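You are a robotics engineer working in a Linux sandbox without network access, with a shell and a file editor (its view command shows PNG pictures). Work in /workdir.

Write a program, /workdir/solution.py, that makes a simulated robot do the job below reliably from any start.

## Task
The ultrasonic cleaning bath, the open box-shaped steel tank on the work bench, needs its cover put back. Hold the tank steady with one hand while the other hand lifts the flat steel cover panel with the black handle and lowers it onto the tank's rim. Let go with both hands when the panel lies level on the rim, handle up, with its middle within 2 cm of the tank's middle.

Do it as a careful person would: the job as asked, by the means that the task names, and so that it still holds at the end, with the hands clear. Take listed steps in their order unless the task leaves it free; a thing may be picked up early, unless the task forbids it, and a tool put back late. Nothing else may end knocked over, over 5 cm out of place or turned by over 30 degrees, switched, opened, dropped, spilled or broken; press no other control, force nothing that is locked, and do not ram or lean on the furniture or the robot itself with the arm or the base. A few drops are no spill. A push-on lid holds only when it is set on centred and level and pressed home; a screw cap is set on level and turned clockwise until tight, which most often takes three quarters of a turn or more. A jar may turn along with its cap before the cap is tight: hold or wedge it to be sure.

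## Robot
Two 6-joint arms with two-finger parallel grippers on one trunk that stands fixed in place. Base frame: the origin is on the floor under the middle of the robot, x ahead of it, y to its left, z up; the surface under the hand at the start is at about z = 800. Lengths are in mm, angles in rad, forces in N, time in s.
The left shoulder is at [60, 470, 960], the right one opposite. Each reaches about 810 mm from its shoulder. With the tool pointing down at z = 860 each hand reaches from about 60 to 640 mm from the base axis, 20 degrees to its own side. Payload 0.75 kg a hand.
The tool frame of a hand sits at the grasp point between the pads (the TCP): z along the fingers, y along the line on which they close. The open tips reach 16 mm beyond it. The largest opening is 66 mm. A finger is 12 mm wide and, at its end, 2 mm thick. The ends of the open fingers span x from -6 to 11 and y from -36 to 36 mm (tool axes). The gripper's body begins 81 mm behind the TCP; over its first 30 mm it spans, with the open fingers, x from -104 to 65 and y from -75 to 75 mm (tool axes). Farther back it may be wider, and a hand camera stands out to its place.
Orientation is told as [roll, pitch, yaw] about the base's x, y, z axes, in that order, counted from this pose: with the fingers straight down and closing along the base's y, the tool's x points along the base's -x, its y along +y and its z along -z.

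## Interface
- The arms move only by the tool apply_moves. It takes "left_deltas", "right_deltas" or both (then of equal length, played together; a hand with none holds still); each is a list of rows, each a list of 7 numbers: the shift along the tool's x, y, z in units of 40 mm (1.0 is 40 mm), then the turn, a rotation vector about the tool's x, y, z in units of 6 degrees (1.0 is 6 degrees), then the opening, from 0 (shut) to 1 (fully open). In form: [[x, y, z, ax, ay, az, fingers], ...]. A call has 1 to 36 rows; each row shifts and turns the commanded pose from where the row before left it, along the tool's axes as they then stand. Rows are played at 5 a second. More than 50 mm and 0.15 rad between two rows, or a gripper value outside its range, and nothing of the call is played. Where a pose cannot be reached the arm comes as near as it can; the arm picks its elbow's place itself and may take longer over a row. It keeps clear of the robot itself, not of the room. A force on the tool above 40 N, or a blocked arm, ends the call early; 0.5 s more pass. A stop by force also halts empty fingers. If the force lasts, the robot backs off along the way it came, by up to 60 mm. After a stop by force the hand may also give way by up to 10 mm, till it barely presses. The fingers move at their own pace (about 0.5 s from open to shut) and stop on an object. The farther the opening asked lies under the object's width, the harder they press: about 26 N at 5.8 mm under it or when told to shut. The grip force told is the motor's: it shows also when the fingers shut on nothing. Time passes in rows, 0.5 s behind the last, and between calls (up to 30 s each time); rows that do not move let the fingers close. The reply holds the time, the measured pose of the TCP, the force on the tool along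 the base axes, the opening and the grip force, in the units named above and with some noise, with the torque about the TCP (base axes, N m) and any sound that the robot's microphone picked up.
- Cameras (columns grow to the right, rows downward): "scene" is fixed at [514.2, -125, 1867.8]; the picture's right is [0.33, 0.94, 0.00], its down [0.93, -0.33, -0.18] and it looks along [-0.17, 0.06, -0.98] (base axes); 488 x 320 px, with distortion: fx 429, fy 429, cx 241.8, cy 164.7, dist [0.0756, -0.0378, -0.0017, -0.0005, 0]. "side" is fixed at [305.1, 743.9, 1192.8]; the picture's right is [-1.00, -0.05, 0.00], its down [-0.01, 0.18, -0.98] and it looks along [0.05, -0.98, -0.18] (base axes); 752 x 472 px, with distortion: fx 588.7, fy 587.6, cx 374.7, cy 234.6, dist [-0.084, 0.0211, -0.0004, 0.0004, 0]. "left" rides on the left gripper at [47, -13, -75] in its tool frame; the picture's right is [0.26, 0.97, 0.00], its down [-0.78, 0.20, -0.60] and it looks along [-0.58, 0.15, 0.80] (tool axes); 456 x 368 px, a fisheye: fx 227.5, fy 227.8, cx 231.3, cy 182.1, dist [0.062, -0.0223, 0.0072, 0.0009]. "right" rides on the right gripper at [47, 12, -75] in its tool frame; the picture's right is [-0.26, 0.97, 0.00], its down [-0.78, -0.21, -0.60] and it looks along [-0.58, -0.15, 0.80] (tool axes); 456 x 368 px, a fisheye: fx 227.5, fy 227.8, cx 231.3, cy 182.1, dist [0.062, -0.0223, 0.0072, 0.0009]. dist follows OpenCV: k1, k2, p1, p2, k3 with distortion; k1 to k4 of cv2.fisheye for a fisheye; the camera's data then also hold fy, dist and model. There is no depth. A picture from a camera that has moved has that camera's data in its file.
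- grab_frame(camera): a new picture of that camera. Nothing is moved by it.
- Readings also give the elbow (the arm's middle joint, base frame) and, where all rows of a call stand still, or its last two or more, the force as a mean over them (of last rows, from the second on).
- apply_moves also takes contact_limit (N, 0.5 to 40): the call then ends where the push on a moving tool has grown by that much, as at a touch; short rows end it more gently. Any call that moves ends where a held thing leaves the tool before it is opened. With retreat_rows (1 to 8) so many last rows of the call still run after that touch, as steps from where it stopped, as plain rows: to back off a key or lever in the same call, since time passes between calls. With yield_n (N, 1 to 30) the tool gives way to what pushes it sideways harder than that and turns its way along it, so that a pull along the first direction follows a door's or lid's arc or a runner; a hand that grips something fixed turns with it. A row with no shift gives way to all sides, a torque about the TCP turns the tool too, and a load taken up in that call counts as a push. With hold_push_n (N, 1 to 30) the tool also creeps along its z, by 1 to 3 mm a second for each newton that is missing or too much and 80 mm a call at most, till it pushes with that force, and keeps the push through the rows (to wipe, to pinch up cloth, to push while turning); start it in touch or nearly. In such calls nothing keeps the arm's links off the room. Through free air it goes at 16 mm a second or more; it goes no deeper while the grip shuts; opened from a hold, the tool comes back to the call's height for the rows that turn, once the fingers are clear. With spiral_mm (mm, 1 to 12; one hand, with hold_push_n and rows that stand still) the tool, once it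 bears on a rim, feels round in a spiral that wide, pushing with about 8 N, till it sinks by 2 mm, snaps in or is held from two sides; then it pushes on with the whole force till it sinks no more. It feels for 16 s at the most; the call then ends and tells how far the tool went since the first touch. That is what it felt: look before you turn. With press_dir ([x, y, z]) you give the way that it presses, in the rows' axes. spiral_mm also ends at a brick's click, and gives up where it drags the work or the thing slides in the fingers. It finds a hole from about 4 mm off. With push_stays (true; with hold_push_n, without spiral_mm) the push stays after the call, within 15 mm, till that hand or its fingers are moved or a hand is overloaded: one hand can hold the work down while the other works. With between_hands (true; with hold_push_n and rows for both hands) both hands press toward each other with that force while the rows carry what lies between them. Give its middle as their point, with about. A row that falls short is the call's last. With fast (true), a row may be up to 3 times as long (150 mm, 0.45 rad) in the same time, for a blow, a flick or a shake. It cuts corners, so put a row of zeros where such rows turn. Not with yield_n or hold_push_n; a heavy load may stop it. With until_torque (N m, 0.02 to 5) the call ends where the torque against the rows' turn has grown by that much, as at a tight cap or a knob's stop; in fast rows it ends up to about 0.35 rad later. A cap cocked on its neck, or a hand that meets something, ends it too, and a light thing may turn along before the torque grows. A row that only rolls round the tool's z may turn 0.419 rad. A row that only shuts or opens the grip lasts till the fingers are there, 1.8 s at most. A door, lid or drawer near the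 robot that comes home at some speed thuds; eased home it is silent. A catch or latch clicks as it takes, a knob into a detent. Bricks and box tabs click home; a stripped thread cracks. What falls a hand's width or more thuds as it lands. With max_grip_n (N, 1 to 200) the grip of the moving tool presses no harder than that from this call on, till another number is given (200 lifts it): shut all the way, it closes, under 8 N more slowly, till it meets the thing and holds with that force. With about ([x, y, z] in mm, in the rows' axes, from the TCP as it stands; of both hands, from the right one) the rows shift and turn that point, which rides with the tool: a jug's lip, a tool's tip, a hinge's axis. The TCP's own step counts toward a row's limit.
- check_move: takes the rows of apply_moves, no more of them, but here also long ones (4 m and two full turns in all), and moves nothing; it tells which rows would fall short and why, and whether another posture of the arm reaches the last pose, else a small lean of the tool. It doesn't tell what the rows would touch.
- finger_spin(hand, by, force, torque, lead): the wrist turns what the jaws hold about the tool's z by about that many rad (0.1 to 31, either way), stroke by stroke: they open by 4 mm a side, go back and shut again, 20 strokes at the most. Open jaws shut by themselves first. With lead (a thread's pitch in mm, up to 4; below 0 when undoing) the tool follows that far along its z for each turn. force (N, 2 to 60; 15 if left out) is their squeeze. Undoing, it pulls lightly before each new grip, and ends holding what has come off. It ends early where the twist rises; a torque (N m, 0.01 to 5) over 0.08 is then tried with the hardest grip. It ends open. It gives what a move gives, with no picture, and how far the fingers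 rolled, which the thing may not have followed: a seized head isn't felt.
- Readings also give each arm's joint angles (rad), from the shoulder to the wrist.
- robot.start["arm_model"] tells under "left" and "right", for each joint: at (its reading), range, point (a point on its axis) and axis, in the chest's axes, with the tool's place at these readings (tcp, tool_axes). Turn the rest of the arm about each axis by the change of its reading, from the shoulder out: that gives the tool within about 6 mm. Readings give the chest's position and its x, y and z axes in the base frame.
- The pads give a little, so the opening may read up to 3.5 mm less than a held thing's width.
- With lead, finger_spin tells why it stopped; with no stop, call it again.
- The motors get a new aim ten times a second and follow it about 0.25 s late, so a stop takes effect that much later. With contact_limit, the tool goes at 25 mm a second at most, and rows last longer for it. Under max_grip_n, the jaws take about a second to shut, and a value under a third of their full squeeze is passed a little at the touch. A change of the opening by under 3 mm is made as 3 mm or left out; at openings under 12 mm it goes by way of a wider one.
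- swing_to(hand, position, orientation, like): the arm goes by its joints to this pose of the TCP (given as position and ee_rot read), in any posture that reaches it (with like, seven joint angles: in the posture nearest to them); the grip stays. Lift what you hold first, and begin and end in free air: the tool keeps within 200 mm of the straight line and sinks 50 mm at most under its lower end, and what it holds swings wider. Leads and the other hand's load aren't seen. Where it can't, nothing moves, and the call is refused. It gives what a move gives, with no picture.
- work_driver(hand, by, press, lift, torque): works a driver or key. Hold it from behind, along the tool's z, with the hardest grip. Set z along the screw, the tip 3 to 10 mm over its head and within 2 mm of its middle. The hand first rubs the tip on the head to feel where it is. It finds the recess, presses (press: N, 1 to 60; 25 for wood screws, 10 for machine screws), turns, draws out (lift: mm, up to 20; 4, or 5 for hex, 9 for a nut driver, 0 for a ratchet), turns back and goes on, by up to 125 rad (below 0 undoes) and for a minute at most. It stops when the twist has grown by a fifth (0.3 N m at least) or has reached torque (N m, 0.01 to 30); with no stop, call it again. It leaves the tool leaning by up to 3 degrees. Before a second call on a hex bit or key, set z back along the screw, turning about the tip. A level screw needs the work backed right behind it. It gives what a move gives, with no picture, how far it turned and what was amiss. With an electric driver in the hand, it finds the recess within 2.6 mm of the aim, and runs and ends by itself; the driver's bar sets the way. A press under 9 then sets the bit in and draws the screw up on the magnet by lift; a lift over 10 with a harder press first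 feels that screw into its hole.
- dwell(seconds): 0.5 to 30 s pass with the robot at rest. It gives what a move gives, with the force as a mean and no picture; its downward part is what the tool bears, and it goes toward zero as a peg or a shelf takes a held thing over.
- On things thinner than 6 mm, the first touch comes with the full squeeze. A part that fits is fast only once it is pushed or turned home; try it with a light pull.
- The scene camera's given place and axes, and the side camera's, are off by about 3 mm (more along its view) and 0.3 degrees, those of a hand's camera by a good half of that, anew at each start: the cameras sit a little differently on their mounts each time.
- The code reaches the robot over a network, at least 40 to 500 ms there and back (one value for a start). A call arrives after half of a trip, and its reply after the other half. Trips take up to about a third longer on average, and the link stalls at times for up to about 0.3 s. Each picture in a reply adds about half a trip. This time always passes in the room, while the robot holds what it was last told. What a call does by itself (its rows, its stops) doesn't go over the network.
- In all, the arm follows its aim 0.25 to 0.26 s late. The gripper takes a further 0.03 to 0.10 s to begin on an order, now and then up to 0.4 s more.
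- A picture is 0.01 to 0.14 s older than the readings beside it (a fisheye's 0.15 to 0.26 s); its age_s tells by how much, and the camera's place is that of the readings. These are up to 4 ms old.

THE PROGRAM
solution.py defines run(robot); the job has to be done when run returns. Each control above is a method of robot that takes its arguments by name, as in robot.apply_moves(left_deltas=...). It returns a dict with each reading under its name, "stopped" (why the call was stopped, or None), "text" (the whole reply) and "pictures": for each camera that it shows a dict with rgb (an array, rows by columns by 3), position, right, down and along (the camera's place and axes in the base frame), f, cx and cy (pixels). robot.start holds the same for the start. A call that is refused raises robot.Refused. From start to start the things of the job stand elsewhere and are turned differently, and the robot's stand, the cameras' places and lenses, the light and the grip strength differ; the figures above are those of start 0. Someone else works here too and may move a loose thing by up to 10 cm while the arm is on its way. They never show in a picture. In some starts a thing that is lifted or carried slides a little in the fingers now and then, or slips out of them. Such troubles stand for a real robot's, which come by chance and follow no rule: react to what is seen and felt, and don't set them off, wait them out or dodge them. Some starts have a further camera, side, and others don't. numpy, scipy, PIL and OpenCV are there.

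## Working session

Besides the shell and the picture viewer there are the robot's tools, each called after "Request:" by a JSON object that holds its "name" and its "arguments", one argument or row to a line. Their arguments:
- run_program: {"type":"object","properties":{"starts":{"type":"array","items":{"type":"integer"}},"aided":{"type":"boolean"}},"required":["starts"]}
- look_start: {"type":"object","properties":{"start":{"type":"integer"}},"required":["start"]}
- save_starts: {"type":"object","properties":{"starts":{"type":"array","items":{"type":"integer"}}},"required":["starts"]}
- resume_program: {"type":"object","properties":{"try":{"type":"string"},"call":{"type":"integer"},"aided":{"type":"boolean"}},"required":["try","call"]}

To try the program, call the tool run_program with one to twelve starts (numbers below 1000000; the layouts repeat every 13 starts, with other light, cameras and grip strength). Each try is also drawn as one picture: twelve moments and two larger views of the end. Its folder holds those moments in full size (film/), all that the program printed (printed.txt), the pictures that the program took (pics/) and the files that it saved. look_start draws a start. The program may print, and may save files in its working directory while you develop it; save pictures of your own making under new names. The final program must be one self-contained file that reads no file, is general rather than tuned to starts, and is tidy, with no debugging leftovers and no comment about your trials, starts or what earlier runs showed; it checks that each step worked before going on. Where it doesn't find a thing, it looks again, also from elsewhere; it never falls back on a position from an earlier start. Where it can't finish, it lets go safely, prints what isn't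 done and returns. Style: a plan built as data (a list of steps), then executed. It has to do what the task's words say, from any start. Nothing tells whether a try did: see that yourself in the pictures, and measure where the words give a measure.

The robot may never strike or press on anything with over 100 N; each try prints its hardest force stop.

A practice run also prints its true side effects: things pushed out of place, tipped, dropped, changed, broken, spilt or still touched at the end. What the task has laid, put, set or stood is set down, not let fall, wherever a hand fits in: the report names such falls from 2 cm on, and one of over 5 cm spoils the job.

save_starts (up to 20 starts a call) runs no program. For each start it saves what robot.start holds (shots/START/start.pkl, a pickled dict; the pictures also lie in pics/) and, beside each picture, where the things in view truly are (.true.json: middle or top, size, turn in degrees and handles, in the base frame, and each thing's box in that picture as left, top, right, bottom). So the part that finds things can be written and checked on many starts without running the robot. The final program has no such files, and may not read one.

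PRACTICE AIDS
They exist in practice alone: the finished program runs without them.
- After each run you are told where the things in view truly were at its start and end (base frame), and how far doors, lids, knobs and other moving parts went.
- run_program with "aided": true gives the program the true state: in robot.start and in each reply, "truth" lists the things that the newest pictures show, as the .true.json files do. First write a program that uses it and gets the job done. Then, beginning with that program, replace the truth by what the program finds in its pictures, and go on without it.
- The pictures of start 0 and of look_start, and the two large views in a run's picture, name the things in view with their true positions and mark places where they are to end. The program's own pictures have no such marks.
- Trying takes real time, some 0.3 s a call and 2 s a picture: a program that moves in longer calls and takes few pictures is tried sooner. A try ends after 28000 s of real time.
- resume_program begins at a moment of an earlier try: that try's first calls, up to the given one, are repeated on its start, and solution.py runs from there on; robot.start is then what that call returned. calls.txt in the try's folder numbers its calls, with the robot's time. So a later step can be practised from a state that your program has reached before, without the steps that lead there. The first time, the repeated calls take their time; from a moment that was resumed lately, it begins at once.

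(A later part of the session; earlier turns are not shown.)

```bash
cd /workdir && ls && ls dev && cat build.sh && cat dev/p1_base.py && cat dev/p2_vision.py
```

```text
build.sh
dev
pics
runs
shots
solution.py
start0
summ.py
cam.py
debug.py
e1.py
e2.py
e3.py
kin.py
lib0.py
p1_base.py
p2_vision.py
p3_plan.py
p4_motion.py
p5_steps.py
t1.py
t2.py
t3.py
t4.py
t5.py
vis.py
#!/bin/bash
cd /workdir
cat dev/p1_base.py dev/p2_vision.py dev/p3_plan.py dev/p4_motion.py dev/p5_steps.py > solution.py
if [ "$1" != final ]; then echo "TRUTH_STEPS = '$1'.split(',')" >> solution.py; cat dev/debug.py >> solution.py; fi
python -c "import solution"
"""Puts the cover back on the ultrasonic bath.

The left hand holds the tank by a vertical corner, below the rim. The right hand
takes the cover by its handle, slanted far enough to reach over the tank, and
lowers it onto the rim. Lengths are in mm and angles in rad, in the base frame.
"""
import itertools
from dataclasses import dataclass

import cv2
import numpy as np
from scipy.spatial.transform import Rotation

DEG = np.pi / 180
UP = np.array([0.0, 0.0, 1.0])

# The work.
BENCH_Z = 800.0
TANK_HALF = np.array([135.0, 88.0])
OPENING_HALF = np.array([107.0, 60.0])
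TANK_HEIGHT = 180.0
TANK_FEET = 8.0
RIM_Z = BENCH_Z + TANK_HEIGHT
LID_HALF = np.array([131.0, 84.0])
PLATE = 5.0
BAR_HEIGHT = 26.5
BAR_RADIUS = 3.4
HANDLE_LINE = np.array([[x, 0.0, z] for x, z in (
    (-41, 6), (-37, 18), (-33, 24), (-27, BAR_HEIGHT),
    (27, BAR_HEIGHT), (33, 24), (37, 18), (41, 6))])

# The robot.
FINGERS_DOWN = np.diag([-1.0, 1.0, -1.0])
FULL_GAP = 66.0
TIP = 16.0
WRIST = 200.0
STAND_FRONT, STAND_TOP = 172.0, 833.0


class Trouble(Exception):
    """A step did not work."""


# ---------------------------------------------------------------- geometry

@dataclass(frozen=True)
class Pose:
    p: np.ndarray
    R: np.ndarray

    def __matmul__(self, other):
        return Pose(self.p + self.R @ other.p, self.R @ other.R)

    def inverse(self):
        return Pose(-self.R.T @ self.p, self.R.T)

    def apply(self, points):
        return np.asarray(points) @ self.R.T + self.p

    def shifted(self, by):
        return Pose(self.p + by, self.R)

    @property
    def yaw(self):
        return np.arctan2(self.R[1, 0], self.R[0, 0])

    @property
    def tilt(self):
        return np.arccos(np.clip(self.R[2, 2], -1, 1))


def turn(axis, angle):
    return Rotation.from_rotvec(np.asarray(axis, float) * angle).as_matrix()


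def rotvec(R):
    return Rotation.from_matrix(R).as_rotvec()


def level_pose(x, y, z, yaw):
    return Pose(np.array([x, y, z], float), turn(UP, yaw))


def unit(v):
    return v / (np.linalg.norm(v, axis=-1, keepdims=True) + 1e-12)


def wrap(angle, period=2 * np.pi):
    return (angle + period / 2) % period - period / 2


def box(xs, ys, zs):
    return np.array(list(itertools.product(xs, ys, zs)), float)


def with_midpoints(corners):
    first, second = np.triu_indices(len(corners))
    return (corners[first] + corners[second]) / 2


def rod(start, end, radius):
    cube = box(*[(-radius, radius)] * 3)
    return np.vstack([start + cube, end + cube])


def finger_parts(gap):
    """Both fingers as convex solids in the tool frame."""
    inner = gap / 2
    finger = np.vstack([box((-3, 11), (inner, inner + 2), (TIP,)),
                        box((-28, 32), (inner + 4, inner + 27), (-45,)),
                        box((-22, 26), (inner + 5, inner + 28), (-81,))])
    return [finger, finger * [1, -1, 1]]


def palm_parts(hand):
    """Rail, wrist housing, bracket and camera as convex solids in the tool frame."""
    side = 1 if hand == "right" else -1
    return [box((-22, 24), (-75, 75), (-81, -105)),
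            box((-33, 25), (-40, 40), (-105, -WRIST - 20)),
            box((-112, -35), (-22, 22), (-102, -142)),
            np.array([[53, 12 * side, -81]]) + 13 * np.vstack([np.eye(3), -np.eye(3)])]


def tank_corners(tank):
    return tank.apply(box(TANK_HALF[:1] * [-1, 1], TANK_HALF[1:] * [-1, 1], (0, TANK_HEIGHT)))


def distance_to_tank(tank, points):
    """Distance of points from the tank's outside; zero within."""
    local = tank.inverse().apply(points) - [0, 0, TANK_HEIGHT / 2]
    beyond = np.abs(local) - [*TANK_HALF, TANK_HEIGHT / 2]
    return np.linalg.norm(np.maximum(beyond, 0), axis=-1)


def tool_pose(reading, hand):
    angles = Rotation.from_euler("xyz", reading[f"{hand}_ee_rot"])
    return Pose(np.array(reading[f"{hand}_position"], float), angles.as_matrix() @ FINGERS_DOWN)


# ------------------------------------------------------------------ vision

class Outline:
    """Points on a thing's edges, with their directions and the faces that meet there."""

    def __init__(self, edges, spacing, has_handle):
        points, tangents, faces = [], [], []
        for start, end, normals in edges:
            on_edge = spread_along(np.array(start), np.array(end), spacing)
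            points += list(on_edge)
            tangents += [unit(np.subtract(end, start))] * len(on_edge)
            faces += [normals] * len(on_edge)
        self.points, self.tangents, self.faces = (np.array(a, float) for a in (points, tangents, faces))
        self.has_handle = has_handle

    def facing(self, eye):
        """The points that show from eye, given in the thing's frame, their directions, and which are the handle's."""
        shows = (np.einsum("nkj,nj->nk", self.faces, unit(eye - self.points)) > 0.03).any(axis=1)
        points, tangents = [self.points[shows]], [self.tangents[shows]]
        if self.has_handle:
            across = BAR_RADIUS * unit(np.cross(HANDLE_TANGENTS, HANDLE_POINTS - eye))
            points += [HANDLE_POINTS + across, HANDLE_POINTS - across]
            tangents += [HANDLE_TANGENTS, -HANDLE_TANGENTS]
        points = np.vstack(points)
        return points, np.vstack(tangents), np.arange(len(points)) >= shows.sum()


def spread_along(start, end, spacing):
    count = max(1, round(np.linalg.norm(end - start) / spacing))
    return start + np.outer((np.arange(count) + 0.5) / count, end - start)


def rectangle_edges(half, z, top, walls):
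    corners = [np.array([sx * half[0], sy * half[1], z]) for sx, sy in ((1, 1), (-1, 1), (-1, -1), (1, -1))]
    for start, end in zip(corners, corners[1:] + corners[:1]):
        wall = unit(np.cross(end - start, UP))
        yield start, end, (top if top is not None else wall, wall if walls else top)


def tank_edges():
    yield from rectangle_edges(TANK_HALF, TANK_HEIGHT, UP, walls=True)
    yield from rectangle_edges(OPENING_HALF, TANK_HEIGHT, UP, walls=False)


def tank_side_edges():
    yield from rectangle_edges(TANK_HALF, TANK_FEET, None, walls=True)
    for sx, sy in itertools.product((-1, 1), repeat=2):
        x, y = (TANK_HALF - 1) * [sx, sy]
        yield (x, y, TANK_FEET), (x, y, TANK_HEIGHT), ((sx, 0, 0), (0, sy, 0))


HANDLE_PIECES = [spread_along(a, b, 5) for a, b in zip(HANDLE_LINE, HANDLE_LINE[1:])]
HANDLE_POINTS = np.vstack(HANDLE_PIECES)
HANDLE_TANGENTS = np.repeat(unit(np.diff(HANDLE_LINE, axis=0)), [len(p) for p in HANDLE_PIECES], axis=0)
RIM = Outline(tank_edges(), 10, has_handle=False)
TANK = Outline([*tank_edges(), *tank_side_edges()], 7, has_handle=False)
LID = Outline(rectangle_edges(LID_HALF, PLATE, UP, walls=False), 6, has_handle=True)


@dataclass
class Sighting:
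    pose: Pose
    match: float    # share of the points in view that lie on an edge in the picture
    points: int     # how many do
    handle: float   # the same share among the handle's points
    spread: float   # how uncertain the middle's place is


def sample(image, pixels):
    pixels = np.asarray(pixels, np.float32)
    grid = pixels.reshape(len(pixels), -1, 2)
    values = cv2.remap(image, grid, None, cv2.INTER_LINEAR, borderMode=cv2.BORDER_CONSTANT)
    return values.reshape(pixels.shape[:-1] + image.shape[2:])


def edge_field(tones, clear, faint):
    """Edge strength, from 0 to 1, times the cosine and sine of twice the edge's normal."""
    gx = cv2.Sobel(tones, cv2.CV_32F, 1, 0) / 8
    gy = cv2.Sobel(tones, cv2.CV_32F, 0, 1) / 8
    xx, yy, xy = (gx * gx).sum(2), (gy * gy).sum(2), (gx * gy).sum(2)
    return np.dstack([xx - yy, 2 * xy]) * (clear / (xx + yy + faint ** 2))[..., None]


def doubled(normals):
    x, y = normals[..., 0], normals[..., 1]
    return np.stack([x * x - y * y, 2 * x * y], axis=-1)


def distinct_best(pixels, scores, count):
    """Indices of the best trials, leaving out those that look like a better one."""
    chosen, left = [], np.argsort(-scores)[:400]
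    while len(left) and len(chosen) < count:
        chosen.append(left[0])
        left = left[np.median(np.linalg.norm(pixels[left] - pixels[left[0]], axis=2), axis=1) > 6]
    return chosen


class View:
    """One picture, with what the given solids hide masked out."""

    def __init__(self, picture, solids):
        self.picture = picture
        self.eye = np.asarray(picture["position"], float)
        self.axes = np.array([picture[k] for k in ("right", "down", "along")], float)
        logs = np.log(cv2.GaussianBlur(picture["rgb"].astype(np.float32), (0, 0), 0.7) + 12)
        self.light = logs.mean(axis=2)
        self.warmth = logs[..., 0] - logs[..., 2]
        self.greenness = logs[..., 1] - self.light
        self.tones = np.dstack([self.light, 1.2 * self.warmth])
        self.matt = cv2.morphologyEx(self.light, cv2.MORPH_OPEN, np.ones((7 if picture.get("model") == "fisheye" else 1,) * 2))
        self.clear = self._unhidden(solids)

    def project(self, points):
        camera = self.picture
        x, y, z = np.moveaxis((points - self.eye) @ self.axes.T, -1, 0)
        k = camera.get("dist", np.zeros(5))
        if camera.get("model") == "fisheye":
            radius = np.hypot(x, y) + 1e-9
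            angle = np.minimum(np.arctan2(radius, z), 1.7)
            square = angle * angle
            scale = angle * (1 + square * (k[0] + square * (k[1] + square * (k[2] + square * k[3])))) / radius
            u, v = x * scale, y * scale
        else:
            x, y = x / np.maximum(z, 1), y / np.maximum(z, 1)
            square = np.minimum(x * x + y * y, 1.2)
            scale = 1 + square * (k[0] + square * (k[1] + square * k[4]))
            u = x * scale + 2 * k[2] * x * y + k[3] * (square + 2 * x * x)
            v = y * scale + 2 * k[3] * x * y + k[2] * (square + 2 * y * y)
        return np.stack([camera["cx"] + camera["f"] * u, camera["cy"] + camera.get("fy", camera["f"]) * v], axis=-1)

    def _unhidden(self, solids):
        hidden = np.zeros(self.light.shape, np.uint8)
        for solid in solids:
            points = with_midpoints(solid)
            points = points[unit(points - self.eye) @ self.axes[2] > 0.15]
            if len(points) >= 3:
                pixels = np.clip(self.project(points), -3000, 3000).astype(np.int32)
                cv2.fillConvexPoly(hidden, cv2.convexHull(pixels), 1)
        if self.picture.get("model") == "fisheye":
            rows, columns = np.indices(hidden.shape)
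            hidden[np.hypot(columns - self.picture["cx"], rows - self.picture["cy"]) > 1.06 * self.picture["f"]] = 1
        hidden[[0, -1], :] = hidden[:, [0, -1]] = 1
        return 1 - cv2.dilate(hidden, np.ones((7, 7), np.uint8)).astype(np.float32)

    def search(self, outline, z, region, count=4):
        """Likely level poses of a thing that stands at height z within region (x0, x1, y0, y1)."""
        cell, reach = 3.0, 54
        xs = np.arange(region[0] - reach * cell, region[1] + reach * cell, cell)
        ys = np.arange(region[2] - reach * cell, region[3] + reach * cell, cell)

        def from_above(image, height):
            return sample(image, self.project(np.dstack([*np.meshgrid(xs, ys), np.full((len(ys), len(xs)), height)])))

        def response(image, points, weights):
            kernel = np.zeros((2 * reach + 1,) * 2, np.float32)
            columns, rows = np.round(points[:, :2] / cell).astype(int).T + reach
            np.add.at(kernel, (rows, columns), weights / len(points))
            return cv2.filter2D(image, -1, kernel, borderType=cv2.BORDER_CONSTANT)

        top = z + outline.points[0, 2]
        field = edge_field(from_above(self.tones, top), (from_above(self.clear, top) > 0.99).astype(np.float32), 0.04)
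        field = cv2.GaussianBlur(field, (0, 0), 1.0)
        if outline.has_handle:
            dark = cv2.morphologyEx(from_above(self.light, z + BAR_HEIGHT), cv2.MORPH_BLACKHAT, np.ones((7, 7)))
            dark = np.minimum(dark / 0.6, 1) * from_above(self.clear, z + BAR_HEIGHT)
            dark = cv2.GaussianBlur(dark, (0, 0), 1.0)
        best, best_yaw = np.full(field.shape[:2], -1.0), np.zeros(field.shape[:2])
        for yaw in np.arange(0, 180, 3) * DEG:
            R = turn(UP, yaw)
            normals = doubled(np.cross(outline.tangents, UP) @ R.T)
            score = sum(response(field[..., i], outline.points @ R.T, normals[:, i]) for i in range(2))
            if outline.has_handle:
                score += 0.4 * response(dark, HANDLE_POINTS @ R.T, 1.0)
            best_yaw[score > best] = yaw
            best = np.maximum(best, score)
        best, best_yaw = best[reach:-reach, reach:-reach], best_yaw[reach:-reach, reach:-reach]
        poses = []
        for _ in range(count):
            row, column = np.unravel_index(best.argmax(), best.shape)
            poses.append(level_pose(xs[column + reach], ys[row + reach], z, best_yaw[row, column]))
            best[max(row - 4, 0):row + 5, max(column - 4, 0):column + 5] = -1
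        return poses

    def fit(self, outline, guess, doubt, pivot=None, trials=0):
        """The pose near guess that lays the outline on the picture's edges.

        doubt holds how far the guess may be off: three shifts, and three turns about pivot.
        """
        doubt = np.asarray(doubt, float)
        pivot = guess.p if pivot is None else pivot

        def moved(errors, points):
            errors = np.atleast_2d(errors) * doubt
            turns = Rotation.from_rotvec(errors[:, 3:]).as_matrix()
            return (points - pivot) @ turns.transpose(0, 2, 1) + (pivot + errors[:, :3])[:, None]

        def pose_of(error):
            return Pose(moved(error, guess.p[None])[0, 0], Rotation.from_rotvec((error * doubt)[3:]).as_matrix() @ guess.R)

        def traced(error):
            points, tangents, on_handle = outline.facing(pose_of(error).inverse().apply(self.eye))
            points, tangents = guess.apply(points), tangents @ guess.R.T
            pixels = self.project(moved(error, points)[0])
            along = unit(self.project(moved(error, points + tangents)[0]) - pixels)
            return points, pixels, along[:, ::-1] * [1, -1], on_handle

        def refined(error):
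            for reach in (7, 5, 3, 2, 2):
                trace = traced(error)
                shown = sample(self.clear, trace[1]) > 0.99
                if shown.sum() < 12:
                    return -1, Sighting(guess, 0.0, 0, 0.0, np.inf)
                points, pixels, normals, on_handle = (values[shown] for values in trace)
                pixels_per_mm = self.picture["f"] / np.linalg.norm(points - self.eye, axis=1)
                stride = np.clip(0.7 * pixels_per_mm * on_handle, 1, 3)[:, None]
                offsets, strength = self._nearest_edges(pixels, normals * stride, on_handle, reach)
                nudged = self.project(moved(error + 0.01 * np.eye(6), points))
                slopes = ((nudged - pixels) * normals / stride).sum(axis=2).T / 0.01
                step = np.zeros(6)
                for _ in range(4):
                    misfit = offsets - slopes @ step
                    weights = (0.3 + 0.5 * on_handle) * strength / (1 + (misfit / (0.3 * reach)) ** 2) ** 2
                    information = slopes.T @ (slopes * weights[:, None]) + np.eye(6)
                    step = np.linalg.solve(information, slopes.T @ (weights * offsets) - error)
                error = error + step
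            on_edge = (np.abs(misfit) < 1.2) & (strength > 0.3)
            pose = pose_of(error)
            middle = (moved(error + 0.01 * np.eye(6), guess.p[None])[:, 0] - pose.p) / 0.01
            spread = np.sqrt(np.trace(middle.T @ np.linalg.inv(information) @ middle))
            handle = on_edge[on_handle].sum() / max(on_handle.sum(), 4)
            merit = (strength * on_edge).sum() + 30 * handle - 0.5 * error @ error
            return merit, Sighting(pose, on_edge.mean(), int(on_edge.sum()), handle, spread)

        starts = [np.zeros(6)]
        if trials:
            points, _, normals, _ = traced(starts[0])
            points, normals = points[::2], normals[::2]
            field = cv2.GaussianBlur(edge_field(self.tones, self.clear, 0.03), (0, 0), 3.0)
            random = np.random.default_rng(0)
            errors = random.normal(size=(trials, 6))
            for scatter in (0.3, 0.12, 0.0):
                pixels = self.project(moved(errors, points))
                scores = (sample(field, pixels) * doubled(normals)).sum(axis=(1, 2)) - 0.05 * (errors ** 2).sum(axis=1)
                leaders = errors[distinct_best(pixels, scores, 12)]
                around = leaders[:, None] + scatter * random.normal(size=(len(leaders), trials // 24, 6))
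                errors = np.vstack([leaders, around.reshape(-1, 6)])
            starts += list(leaders[:8])
        return max((refined(start) for start in starts), key=lambda result: result[0])[1]

    def clutter(self, near, *known):
        """A map of what is neither bare bench nor one of the known solids."""
        clear = self.clear * self._unhidden(known)
        xs, ys = np.meshgrid(np.arange(STAND_FRONT + 40, 600, 10), np.arange(-300, 300, 10) + near.p[1])
        pixels = self.project(np.dstack([xs, ys, np.full(xs.shape, BENCH_Z)]))
        colours = np.dstack([self.light, self.warmth, self.greenness])
        bench = np.median(sample(colours, pixels)[sample(clear, pixels) > 0.99], axis=0)
        light, warmth, greenness = np.moveaxis(colours - bench, -1, 0)
        odd = (light < -1.0) | (warmth > 0.35) | (np.abs(greenness) > 0.12) | ((warmth < -0.3) & (light < -0.3))
        odd = cv2.morphologyEx((odd * clear).astype(np.float32), cv2.MORPH_OPEN, np.ones((3, 3)))
        odd = cv2.GaussianBlur(cv2.dilate(odd, np.ones((7, 7))), (0, 0), 3)

        def at(points):
            pixels = self.project(points)
            in_view = sample(np.ones_like(odd), pixels)
            return sample(odd, pixels) + 0.25 * (1 - in_view)

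        return at

    def _nearest_edges(self, pixels, normals, on_handle, reach):
        """For each point, the offset along its normal to the most fitting edge, and that edge's strength.

        The handle's edges count only where they lead from dark to light.
        """
        offsets = np.arange(-reach - 1.5, reach + 2, 0.5)
        across = pixels[:, None] + offsets[:, None] * normals[:, None]
        along = normals[:, None, ::-1] * [1, -1]
        profile = sum(sample(self.tones, across + shift * along) for shift in (-1.5, 0, 1.5)) / 3
        slope = np.linalg.norm(profile[:, 4:] - profile[:, :-4], axis=2) / 2
        profile = sample(self.matt, across)
        slope[on_handle] = np.maximum(profile[:, 4:] - profile[:, :-4] - 0.1, 0)[on_handle] / 4
        left, middle, right = slope[:, :-2], slope[:, 1:-1], slope[:, 2:]
        offsets = offsets[3:-3]
        strength = middle ** 2 / (middle ** 2 + 0.025 ** 2) * (middle >= left) * (middle >= right)
        strength *= sample(self.clear, across[:, 3:-3])
        choice = (strength * middle ** 0.3 * np.exp(-0.5 * (offsets / reach) ** 2)).argmax(axis=1)
        pick = np.arange(len(pixels)), choice
        bend = left[pick] - 2 * middle[pick] + right[pick]
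        fine = 0.25 * (left[pick] - right[pick]) / np.minimum(bend, -1e-6)
        return offsets[choice] + np.clip(fine, -0.25, 0.25), strength[pick]
```

```bash
cd /workdir && cat dev/p3_plan.py && cat dev/p4_motion.py
```

```text
# ------------------------------------------------------- choosing the grip

ARM_SPAN = 605.0        # shoulder to wrist, with the elbow straight
EASY_SPAN = 562.0       # beyond this the elbow's friction swamps the force reading
LONGEST_SPAN = 596.0
CARRY_Z = RIM_Z + 55
HOVER_Z = RIM_Z + 28
OFF_BAR = 20.0          # how far back the fingers are clear of the handle
STAND = box((-250, STAND_FRONT + 40), (-620, 620), (BENCH_Z - 20, STAND_TOP))
LID_SOLID = box(LID_HALF[:1] * [-1, 1], LID_HALF[1:] * [-1, 1], (0, BAR_HEIGHT))
PALM_POINTS = np.unique(np.vstack([with_midpoints(part) for part in palm_parts("right")]), axis=0)


def roll_along(start, end, axis):
    """The angle from start to end about axis, kept continuous back from the last pose of a route."""
    angles = np.arctan2((np.cross(start, end) * axis).sum(-1), (start * end).sum(-1))
    return np.unwrap(angles[..., ::-1])[..., ::-1]


def posture(shoulder, positions, rotations):
    """Along routes of tool poses: the span to the wrist, the wrist's bend, the forearm's and
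    the hand's roll, and the forearm's direction."""
    across, along = rotations[..., 1], rotations[..., 2]
    reach = positions - WRIST * along - shoulder
    span = np.linalg.norm(reach, axis=-1)
    heading = np.arctan2(reach[..., 1], reach[..., 0])
    slope = np.arcsin(reach[..., 2] / span) - np.arccos(np.minimum(span / ARM_SPAN, 1))
    forearm = np.stack([np.cos(slope) * np.cos(heading), np.cos(slope) * np.sin(heading), np.sin(slope)], axis=-1)
    elbow_axis = np.stack([-np.sin(heading), np.cos(heading), 0 * heading], axis=-1)
    wrist_axis = unit(np.cross(forearm, along))
    bend = np.arccos(np.clip((forearm * along).sum(-1), -1, 1))
    return span, bend, roll_along(elbow_axis, wrist_axis, forearm), roll_along(wrist_axis, across, along), forearm


@dataclass(frozen=True)
class Grip:
    """The hand on the handle: leaning along the bar, rolled about it, and set off from its middle."""
    lean: float
    roll: float
    offset: float

    @property
    def retreat(self):
        """The way off the bar, in the cover's frame."""
        return turn([1, 0, 0], self.roll) @ UP

    @property
    def tool(self):
        """The tool's pose in the cover's frame."""
        R = turn([1, 0, 0], self.roll) @ turn([0, 1, 0], -self.lean) @ FINGERS_DOWN
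        return Pose(np.array([self.offset, 0, BAR_HEIGHT]) + 6 * self.retreat, R)

    @property
    def gap(self):
        """The widest useful opening at which the lower finger still clears the plate."""
        room = self.tool.apply(finger_parts(0)[0][:4] * [[1, 0, 1]])[:, 2].min() - PLATE - 2.5
        return float(np.clip(2 * (room / max(abs(np.sin(self.roll)), 0.01) - 2), 0, 48))

    def backed(self, lid, distance):
        return lid @ self.tool.shifted(distance * self.retreat)


def seat_on(tank, shoulder):
    """The cover's pose on the rim, with its x pointing away from the shoulder."""
    away = (tank.p - shoulder) @ tank.R[:, 0] > 0
    return level_pose(*tank.p[:2], RIM_Z, tank.yaw + (0 if away else np.pi))


def bearing(shoulder, pose):
    """The pose's yaw, unwrapped about the arm's heading towards it."""
    heading = np.arctan2(*(pose.p - shoulder)[1::-1])
    return heading + wrap(pose.yaw - heading)


def lift_path(lid, tank):
    """The cover's poses from where it lies up to carrying height, drawing away from the tank's wall."""
    aside = np.zeros(3)
    if lid.p[2] < RIM_Z - 20:
        edge = lid.apply(LID.points)
        local = tank.inverse().apply(edge[distance_to_tank(tank, edge).argmin()])[:2]
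        wall = np.argmax(np.abs(local) - TANK_HALF)
        aside = tank.R[:, wall] * np.sign(local[wall]) * max(0, 45 - distance_to_tank(tank, edge).min())
    return [lid.shifted(aside / 3 + 20 * UP), lid.shifted(aside + 55 * UP),
            level_pose(*(lid.p + aside)[:2], CARRY_Z, lid.yaw)]


def carry_path(start, seat, shoulder):
    """The cover's poses at carrying height from start to just short of its seat."""
    first, last = bearing(shoulder, start), bearing(shoulder, seat)
    end = seat.p - 30 * unit(seat.p - shoulder)
    return [level_pose(*(start.p + share * (end - start.p))[:2], CARRY_Z, first + share * (last - first))
            for share in np.linspace(0, 1, 11)[1:]]


def choose_grip(lid, tank, shoulder, clutter):
    """The cheapest grip that clears the surroundings and reaches the seat, with the cover's pose to match."""
    seat = seat_on(tank, shoulder)
    grips = [Grip(lean * DEG, roll * DEG, offset) for lean in range(10, 59, 3) for roll in range(-48, 11, 3)
             for offset in (0, -6, -12, -18)]
    grips = [g for g in grips if g.gap >= 22 and g.tool.apply(PALM_POINTS)[:, 2].min() > PLATE + 9]
    in_lid = np.array([g.tool.p for g in grips]), np.array([g.tool.R for g in grips])
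    retreats = np.array([g.retreat for g in grips])
    awkwardness = np.array([(g.lean / (45 * DEG)) ** 4 + (g.roll / (30 * DEG)) ** 2 + (g.offset / 12) ** 2 for g in grips])

    def tools(poses, back=0.0):
        positions = np.stack([pose.apply(in_lid[0] + back * retreats) for pose in poses], axis=1)
        return positions, np.stack([pose.R @ in_lid[1] for pose in poses], axis=1)

    def short_of(values, least, scale):
        return (np.maximum(least - values, 0).reshape(len(grips), -1).max(axis=1) / scale) ** 2

    best = None
    for turned in (lid, lid @ level_pose(0, 0, 0, np.pi)):
        lift = lift_path(turned, tank)
        route = [turned.shifted(-10 * UP), *lift[:2], lift[2].shifted((lift[1].p - lift[2].p) / 2), lift[2],
                 *carry_path(lift[-1], seat, shoulder), seat.shifted((HOVER_Z - RIM_Z) * UP)]
        span, bend, forearm_roll, hand_roll, _ = posture(shoulder, *tools(route))
        cost = (awkwardness + short_of(-span, -EASY_SPAN, 9) + short_of(span, 190, 10)
                + short_of(bend, 0.45, 0.1) + short_of(-bend, -1.85, 0.08)
                + short_of(-abs(forearm_roll), -2.5, 0.06) + short_of(-abs(hand_roll), -2.6, 0.05))
        for pose, back, room in ((turned, 0, 24), (lift[1], OFF_BAR, 35)):
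            positions, rotations = tools([pose], back)
            forearm = posture(shoulder, positions, rotations)[4][:, 0]
            positions, rotations = positions[:, 0], rotations[:, 0]
            wrist = positions - WRIST * rotations[..., 2]
            arm = wrist[:, None, None] - forearm[:, None, None] * np.array([40, 90, 140])[:, None, None] + rod(0, 0, 25)[:8]
            points = np.concatenate([PALM_POINTS @ rotations.transpose(0, 2, 1) + positions[:, None],
                                     arm.reshape(len(grips), -1, 3)], axis=1)
            over_stand = np.hypot(np.maximum(points[..., 0] - STAND_FRONT, 0), np.maximum(points[..., 2] - STAND_TOP, 0))
            cost += short_of(over_stand, 30, 6)
            if lid.p[2] < RIM_Z - 20:
                cost += short_of(distance_to_tank(tank, points), room, 5)
                beyond_lid = (np.abs(turned.inverse().apply(points)[..., :2]) > LID_HALF - 10).any(axis=-1)
                cost += 60 * (clutter(points) * beyond_lid * (points[..., 2] < RIM_Z + 20)).max(axis=1) ** 2
        index = cost.argmin()
        if best is None or cost[index] < best[0]:
            best = cost[index], grips[index], turned
    return best


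# ------------------------------------------------------------------ motion

ROWS_PER_CALL = 32
SAG = 7.0


def subdivided(start, aims, pace):
    """Poses from start through the aims, at most pace apart."""
    track = []
    for aim in aims:
        change = rotvec(aim.R @ start.R.T)
        count = int(np.ceil(max(np.linalg.norm(aim.p - start.p), 250 * np.linalg.norm(change), 1e-6) / pace))
        track += [Pose(start.p + share * (aim.p - start.p), turn(change, share) @ start.R)
                  for share in np.arange(1, count + 1) / count]
        start = aim
    return track


class Arm:
    """One arm: its readings, and the pose and opening that it was last told."""

    def __init__(self, rig, name):
        self.rig, self.name = rig, name
        chest = np.array(rig.reading["chest position"])
        self.shoulder = chest + rig.reading["arm_model"][name]["point"][1]
        self.command = self.pose
        self.opening = 1.0

    @property
    def pose(self):
        return tool_pose(self.rig.reading, self.name)

    @property
    def gap(self):
        return self.rig.reading[f"{self.name}_finger_gap"]

    @property
    def squeeze(self):
        return self.rig.reading[f"{self.name}_grasp_force"]

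    def span(self, pose):
        return np.linalg.norm(pose.apply([0, 0, -WRIST]) - self.shoulder)

    def within_reach(self, pose):
        excess = max(0, self.span(pose) - LONGEST_SPAN)
        reach = pose.apply([0, 0, -WRIST]) - self.shoulder
        return pose.shifted(-excess * np.linalg.norm(reach) / np.linalg.norm(reach[:2]) * unit(reach * [1, 1, 0]))

    def solids(self, camera):
        """The parts of the arm that can hide something from that camera."""
        parts = finger_parts(self.gap) + palm_parts(self.name)[:1 if camera == self.name else None]
        solids = [self.pose.apply(part) for part in parts]
        if camera != self.name:
            elbow = np.array(self.rig.reading[f"{self.name}_elbow"])
            solids += [rod(self.pose.apply([0, 0, -WRIST]), elbow, 32), rod(elbow, self.shoulder, 32)]
        return solids

    def play(self, track, rest=0, **options):
        """Plays the poses as rows, then rests; returns why the call was stopped, or None."""
        rows = []
        for pose in track:
            step = self.command.inverse() @ pose
            rows.append([*(step.p / 40), *(rotvec(step.R) / (6 * DEG)), self.opening])
            self.command = pose
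        rows += [[0, 0, 0, 0, 0, 0, self.opening]] * rest
        rows = [[float(value) for value in row] for row in rows]
        return self.rig.call("apply_moves", **{f"{self.name}_deltas": rows}, **options)

    def follow(self, aims, pace):
        track = subdivided(self.command, [self.within_reach(aim) for aim in aims], pace)
        stops = 0
        while track:
            part, track = track[:ROWS_PER_CALL], track[ROWS_PER_CALL:]
            stopped = self.play(part, rest=0 if track else 1)
            if stopped:
                stops += 1
                if stops > 2:
                    raise Trouble(f"the {self.name} arm was stopped: {stopped}")
                reached = np.argmin([np.linalg.norm(pose.p - self.pose.p) for pose in part])
                track = subdivided(self.command, part[reached:] + track, pace)

    def travel(self, path, pace=28):
        """Moves through the poses, allowing only for the arm's sag."""
        self.follow([pose.shifted(SAG * UP) for pose in path], pace)

    def steer(self, target, tolerance=2.0, pace=10, rounds=4):
        """Brings the measured pose to target, making up for the soft joints."""
        for _ in range(rounds):
            shift, change = target.p - self.pose.p, rotvec(target.R @ self.pose.R.T)
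            if max(np.linalg.norm(shift), 120 * np.linalg.norm(change)) < tolerance:
                return
            lag = self.command.p - self.pose.p
            lag *= min(1, 28 / (np.linalg.norm(lag) + 1e-9))
            self.follow([Pose(target.p + lag, turn(change, 1) @ self.command.R)], pace)

    def swing(self, pose, like):
        angles = Rotation.from_matrix(pose.R @ FINGERS_DOWN).as_euler("xyz")
        self.command = pose
        stopped = self.rig.call("swing_to", hand=self.name, position=pose.p.tolist(),
                                orientation=angles.tolist(), like=list(like))
        if stopped:
            raise Trouble(f"the {self.name} arm was stopped: {stopped}")

    def set_gap(self, gap, rest=4, **options):
        self.opening = float(np.clip(gap / FULL_GAP, 0, 1))
        self.play([], rest, **options)


class Rig:
    """The robot, with its newest readings."""

    def __init__(self, robot):
        self.robot = robot
        self.reading = dict(robot.start)
        self.left, self.right = Arm(self, "left"), Arm(self, "right")

    def call(self, control, **arguments):
        try:
            reply = getattr(self.robot, control)(**arguments)
        except self.robot.Refused as refusal:
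            reply = {"stopped": f"refused: {refusal}"}
        self.reading.update(reply)
        if reply["stopped"]:
            for arm in (self.left, self.right):
                arm.command = arm.pose
        return reply["stopped"]

    def look(self, camera, hiding=()):
        picture = self.robot.grab_frame(camera=camera)["pictures"][camera]
        return View(picture, [*self.left.solids(camera), *self.right.solids(camera), *hiding])
```

```bash
cd /workdir && cat dev/p5_steps.py && cat dev/debug.py && cat dev/t1.py dev/t3.py
```

```text
# ------------------------------------------------------------------- steps

WORK_AREA = (230, 680, -520, 400)
PARKED = {"left": Pose(np.array([280.0, 380, 1130]), turn(UP, -0.4) @ FINGERS_DOWN),
          "right": Pose(np.array([200.0, -520, 1150]), FINGERS_DOWN)}
HOLD_POSTURE = (0.5, -0.3, 0, 2.7, -0.4, -0.7, 0.3)
HOLD_FORCE = 8.0
SCENE_DOUBT = (6, 6, 3, 0.005, 0.005, 0.05)
FIRST_DOUBT = (9, 9, 8, 0.05, 0.05, 0.05)
NEXT_DOUBT = (3, 3, 3, 0.015, 0.015, 0.015)


@dataclass
class Job:
    rig: Rig
    tank: Pose = None
    lid: Pose = None
    clutter: object = None
    grip: Grip = None
    in_hand: Pose = None
    corner_gap: float = None


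def best_sighting(view, outline, heights):
    sightings = [view.fit(outline, guess, SCENE_DOUBT) for z in heights for guess in view.search(outline, z, WORK_AREA)]
    sightings = [s for s in sightings if s.match > 0.8 and (s.handle > 0.7 or not outline.has_handle)]
    return max(sightings, key=lambda s: s.points * s.match, default=None)


def see_from_hand(job, arm, outline, guess, doubt, hiding=()):
    view = job.rig.look(arm.name, hiding)
    sighting = view.fit(outline, guess, doubt, pivot=arm.pose.apply([0, 0, -WRIST / 2]), trials=4000)
    if sighting.match < 0.6 or (outline.has_handle and sighting.handle < 0.5):
        raise Trouble("it is not where it was")
    return sighting.pose


def park(job):
    for arm in (job.rig.left, job.rig.right):
        arm.travel([PARKED[arm.name]], pace=35)


def find_tank(job):
    sighting = best_sighting(job.rig.look("scene"), RIM, [BENCH_Z])
    if sighting is None:
        raise Trouble("the tank is not in sight")
    job.tank = level_pose(*sighting.pose.p[:2], BENCH_Z, sighting.pose.yaw)


def find_cover(job):
    view = job.rig.look("scene", [tank_corners(job.tank)])
    sighting = best_sighting(view, LID, [BENCH_Z])
    if sighting is None:
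        raise Trouble("the cover is not in sight")
    job.lid = level_pose(*sighting.pose.p[:2], BENCH_Z, sighting.pose.yaw)
    job.clutter = view.clutter(job.lid, STAND, job.lid.apply(LID_SOLID))


def corner_hold(tank):
    """The left tool's pose, in the tank's frame, astride the corner nearest to it."""
    signs = np.sign(tank.R[:, :2].T @ [-1, 1, 0])
    inward = unit(np.append(-signs, 0))
    R = turn(UP, np.arctan2(inward[1], inward[0])) @ turn([0, 1, 0], -80 * DEG) @ FINGERS_DOWN
    return Pose(np.append(signs * TANK_HALF, TANK_HEIGHT - 45) + 4 * inward, R), inward


def hold_tank(job):
    left = job.rig.left
    hold, inward = corner_hold(job.tank)
    left.swing(job.tank @ hold.shifted(-60 * inward + 110 * UP), HOLD_POSTURE)
    left.travel([job.tank @ hold.shifted(-55 * inward)], pace=20)
    seen = see_from_hand(job, left, TANK, job.tank, FIRST_DOUBT)
    left.steer(seen @ hold.shifted(-20 * inward), tolerance=3)
    seen = see_from_hand(job, left, TANK, seen, NEXT_DOUBT)
    left.steer(seen @ hold, pace=6)
    pinch(job)


def pinch(job):
    left = job.rig.left
    left.set_gap(26, rest=8, max_grip_n=HOLD_FORCE)
    if left.squeeze < 3:
        raise Trouble("the left fingers did not meet the tank")


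def reach_handle(job):
    right = job.rig.right
    _, job.grip, lid = choose_grip(job.lid, job.tank, right.shoulder, job.clutter)
    grip = job.grip
    _, over, high = lift_path(lid, job.tank)
    right.opening = (grip.gap + 14) / FULL_GAP
    right.travel([grip.backed(high, OFF_BAR)])
    right.travel([grip.backed(over, OFF_BAR)], pace=20)
    hiding = [tank_corners(job.tank)] if lid.p[2] < RIM_Z - 20 else []
    seen = see_from_hand(job, right, LID, lid, FIRST_DOUBT)
    right.steer(grip.backed(seen.shifted(8 * UP), OFF_BAR), tolerance=3)
    seen = see_from_hand(job, right, LID, seen, NEXT_DOUBT)
    right.opening = grip.gap / FULL_GAP
    right.steer(grip.backed(seen, OFF_BAR), tolerance=3, pace=6)
    right.steer(grip.backed(seen, 4), pace=6)
    seen = see_from_hand(job, right, LID, seen, NEXT_DOUBT)
    right.steer(grip.backed(seen, 0), pace=4, rounds=2)
    print('BIAS', seen.p - job.lid.p)
    job.lid = seen


def grip_handle(job):
    right = job.rig.right
    right.set_gap(0, rest=5)
    if not 4 < right.gap < 13:
        raise Trouble("the fingers missed the handle")
    job.in_hand = right.pose.inverse() @ job.lid


def check_carried(job):
    right = job.rig.right
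    if right.gap < 3:
        raise Trouble("the cover slipped out")
    job.in_hand = right.pose.inverse() @ see_from_hand(job, right, LID, right.pose @ job.in_hand, (4, 4, 4, 0.04, 0.04, 0.04))


def lift_cover(job):
    right = job.rig.right
    low, over, high = (pose @ job.in_hand.inverse() for pose in lift_path(job.lid, job.tank))
    right.steer(low, tolerance=6, pace=6, rounds=2)
    check_carried(job)
    right.travel([over, high], pace=18)
    check_carried(job)


def carry_cover(job):
    right = job.rig.right
    seat = seat_on(job.tank, right.shoulder)
    right.steer(level_pose(*(right.pose @ job.in_hand).p[:2], CARRY_Z, (right.pose @ job.in_hand).yaw) @ job.in_hand.inverse(), tolerance=6, rounds=2)
    path = carry_path(right.pose @ job.in_hand, seat, right.shoulder)
    right.travel([pose.shifted(6 * UP) @ job.in_hand.inverse() for pose in path], pace=18)
    check_carried(job)
    right.steer(seat.shifted((HOVER_Z - RIM_Z) * UP) @ job.in_hand.inverse(), tolerance=3)


def lower_cover(job):
    right = job.rig.right
    right.follow([right.command.shifted(-15 * UP)], 5)
    heights = []
    while len(heights) < 3 or heights[-3] - heights[-1] > 3:
        heights.append(right.pose.p[2])
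        if len(heights) >= 3 and heights[-3] - heights[-1] < 3:
            break
        right.follow([right.command.shifted(-5 * UP)], 5)
    job.rig.look("scene")
    lid = right.pose @ job.in_hand
    print("LANDED", lid.p, lid.yaw / DEG, lid.R[:2, 2] / DEG)
    right.follow([right.pose], 5)


def release_cover(job):
    right = job.rig.right
    right.set_gap(job.grip.gap)
    lid = right.pose @ job.in_hand
    start = right.pose
    for back in (8, 16, 28):
        right.steer(start.shifted(back * lid.R @ job.grip.retreat + 2 * UP), tolerance=3.5, pace=5)
        right.opening = (job.grip.gap + back) / FULL_GAP
    right.steer(right.pose.shifted(25 * UP - 40 * unit(lid.p - right.shoulder)), tolerance=8)
    right.travel([right.pose.shifted(40 * UP - 150 * unit(lid.p - right.shoulder))])
    right.swing(PARKED["right"], job.rig.robot.start["right_joint angles"])
    view = job.rig.look("scene")
    s = view.fit(LID, seat_on(job.tank, right.shoulder), (12, 12, 2, .005, .005, .05), trials=2000)
    print("CHECK", s.pose.p - job.tank.p)


def survey(job):
    right = job.rig.right
    _, job.grip, lid = choose_grip(job.lid, job.tank, right.shoulder, job.clutter)
    seat = seat_on(job.tank, right.shoulder)
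    right.opening = 1.0
    right.travel([job.grip.backed(seat.shifted(70 * UP - 150 * unit(seat.p - right.shoulder)), 0)])
    right.travel([job.grip.backed(seat.shifted(45 * UP - 25 * unit(seat.p - right.shoulder)), 0)], pace=15)
    try:
        seen = see_from_hand(job, right, RIM, job.tank, FIRST_DOUBT)
        print("SURVEY", seen.apply([0, 0, TANK_HEIGHT]), seen.yaw / DEG, seen.R[:2, 2] / DEG)
    except Trouble:
        print("SURVEY failed")
    right.travel([job.grip.backed(seat.shifted(70 * UP - 150 * unit(seat.p - right.shoulder)), 0)])


def release_tank(job):
    left = job.rig.left
    left.set_gap(FULL_GAP, rest=6)
    away = -55 * unit(left.pose.R[:, 2] * [1, 1, 0])
    left.travel([left.pose.shifted(away), left.pose.shifted(away + 110 * UP)], pace=12)


PLAN = [park, find_tank, hold_tank, find_tank, find_cover, survey, reach_handle, grip_handle, lift_cover, carry_cover, lower_cover,
        release_cover, release_tank]


def run(robot):
    job = Job(Rig(robot))
    for step in PLAN:
        step(job)

# ---- development wrapper
import pickle, traceback, builtins
_OUT = open('trace.txt', 'w', buffering=1)
def print(*a):
    builtins.print(*a, file=_OUT)
    if not str(a[0]).startswith((' ', 'STEP')): builtins.print(*a)
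np.set_printoptions(precision=1, suppress=True, linewidth=200)
_LOG = []
_STEP = ['']
def _true(things, name):
    for t in things or []:
        if t['name'] == name: return t
def _fmt(t):
    return 'none' if t is None else f"{t['centre']} y{t['yaw']:.0f} t{t['tilt']} z{t['foot_top_z'][0]:.0f}"
_call, _look, _fit, _run, _choose = Rig.call, Rig.look, View.fit, run, choose_grip
def call(self, control, **a):
    r = _call(self, control, **a)
    for line in self.reading['text'].splitlines():
        if 'out of reach' in line or 'sound' in line or 'heard' in line: print('  !!', line[:200])
    for arm in (self.left, self.right):
        if f'{arm.name}_deltas' in a or a.get('hand') == arm.name:
            R = self.reading; n = arm.name
            print(f"  {_STEP[0][:10]:10s} {n[0]} t{R['time']:.0f} n{len(a.get(n+'_deltas',[]))} p{arm.pose.p} lag{arm.command.p-arm.pose.p} {rotvec(arm.command.R@arm.pose.R.T)/DEG} F{np.array(R[n+'_wrist_force'])} sp{arm.span(arm.pose):.0f} g{arm.gap}/{arm.squeeze} L{self.left.gap}/{self.left.squeeze}", r or '')
            if _STEP[0] in TRUTH_STEPS and 'truth' in self.robot.start:
                th = self.robot.grab_frame(camera='scene').get('truth')
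                print('        TRUE lid', _fmt(_true(th, 'bath lid')), ' tank', _fmt(_true(th, 'ultrasonic bath')), ' T', R[n+'_wrist_torque'], 'q', R[n+'_joint angles'])
    return r
class _Spy:
    def __init__(s, robot): s._r = robot; s.frame = None
    def __getattr__(s, k): return getattr(s._r, k)
    def grab_frame(s, camera): s.frame = s._r.grab_frame(camera=camera); return s.frame
def look(self, camera, hiding=()):
    v = _look(self, camera, hiding); th = self.robot.frame.get('truth')
    v.entry = dict(tag=_STEP[0], cam=camera, pic=v.picture, truth=th, hiding=list(hiding), fits=[], read={k: x for k, x in self.reading.items() if k not in ('pictures', 'truth', 'text')})
    _LOG.append(v.entry)
    if th: print(f'    look {len(_LOG)-1} {camera} TRUE lid', _fmt(_true(th, 'bath lid')), ' tank', _fmt(_true(th, 'ultrasonic bath')))
    return v
def fit(self, outline, guess, doubt, **k):
    s = _fit(self, outline, guess, doubt, **k)
    name = 'LID' if outline is LID else 'RIM' if outline is RIM else 'TANK'
    self.entry['fits'].append(dict(outline=name, guess=(guess.p, guess.R), pose=(s.pose.p, s.pose.R), match=s.match, points=s.points, handle=s.handle, doubt=doubt))
    if s.match > 0.75 or self.entry['cam'] != 'scene' or k:
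        print(f"    fit {len(_LOG)-1} {self.entry['cam']} {name} p{s.pose.p} y{s.pose.yaw/DEG:.1f} up{s.pose.R[:2,2]/DEG} d{s.pose.p-guess.p} m{s.match:.2f} n{s.points} h{s.handle:.2f} sp{s.spread:.1f}")
    return s
def choose_grip(*a):
    c, g, l = _choose(*a); print(f'    grip cost {c:.1f} lean {g.lean/DEG:.0f} roll {g.roll/DEG:.0f} off {g.offset} gap {g.gap:.0f} yaw {l.yaw/DEG:.0f}'); return c, g, l
Rig.call, Rig.look, View.fit = call, look, fit
def _named(f):
    def g(job):
        _STEP[0] = f.__name__; print('STEP', f.__name__); return f(job)
    g.__name__ = f.__name__; g.__doc__ = f.__doc__
    return g
def run(robot):
    for i, s in enumerate(PLAN):
        PLAN[i] = _named(s) if callable(s) else type(s)(*[_named(x) if j == 1 else x for j, x in enumerate(s)])
    try: _run(_Spy(robot))
    except Exception: print(traceback.format_exc())
    pickle.dump(_LOG, open('log.pkl', 'wb'))
exec(open('/workdir/dev/vis.py').read())
ims=[]
for s in map(int,sys.argv[1:]):
    d,tank,lid=load(s); t0=time.time()
    so=solids(d,'scene'); v=View(d['pictures']['scene'],so)
    D=[6,6,3,.005,.005,.05]
    c=sorted([v.fit(RIM,g,D) for g in v.search(RIM,800,(250,650,-250,400))],key=lambda a:-a.points)
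    v2=View(d['pictures']['scene'],so+[tank_corners(c[0].pose)])
    l=sorted([v2.fit(LID,g,D) for g in v2.search(LID,800,(230,700,-550,300))],key=lambda a:-a.points-30*a.handle)
    print(s,'T',rep(c[0],tank),'| L',rep(l[0],lid),f'{time.time()-t0:.1f}s', [(a.points,round(a.match,2),round(a.handle,1)) for a in l[1:] if np.linalg.norm(a.pose.p-l[0].pose.p)>10][:1])
    ims.append(overlay(v,[(RIM,c[0].pose,(255,0,0)),(LID,l[0].pose,(255,0,255))],str(s)))
sheet(ims,'/workdir/pics/m.png')
exec(open('/workdir/dev/vis.py').read())
S=np.array([60,-470,960.]); ims=[]
for s in map(int,sys.argv[1:]):
    d,tank,lid=load(s); t0=time.time()
    v=View(d['pictures']['scene'],solids(d,'scene')+[tank_corners(tank),STAND,lid.apply(LID_SOLID)])
    cl=v.clutter(lid)
    c,g,l=choose_grip(lid,tank,S,cl)
    seat=seat_on(tank,S); T=seat.shifted((HOVER_Z-RIM_Z)*UP)@g.tool; T0=l@g.tool
    a=[x[0] for x in posture(S,T.p[None],T.R[None])]; b=[x[0] for x in posture(S,T0.p[None],T0.R[None])]
    print(s,f'cost {c:.1f} lean {g.lean/DEG:.0f} roll {g.roll/DEG:.0f} off {g.offset} gap {g.gap:.0f} yaw {l.yaw/DEG:.0f} palm {g.tool.apply(PALM_POINTS)[:,2].min()-PLATE:.0f} | hover span {a[0]:.0f} bend {a[1]:.2f} | pick span {b[0]:.0f} bend {b[1]:.2f} q4 {b[2]:.2f} q6 {b[3]:.2f} tankclr {distance_to_tank(tank,T0.apply(PALM_POINTS)).min():.0f}  {time.time()-t0:.1f}s')
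    im=v.picture['rgb'].copy()
    odd=[c.cell_contents for c in cl.__closure__ if isinstance(c.cell_contents,np.ndarray)][0]
    im=(im*(1-.5*odd[...,None])+odd[...,None]*[120,0,0]).astype(np.uint8)
    for u in v.project(T0.apply(PALM_POINTS)): cv2.circle(im,(int(u[0]),int(u[1])),1,(0,255,0),-1)
    cv2.putText(im,str(s),(5,18),0,0.5,(0,255,0),2); ims.append(im)
sheet([ims[i] for i in (0,3,5,6,12,13,17,19)] if len(ims)>19 else ims,'/workdir/pics/m.png')
```

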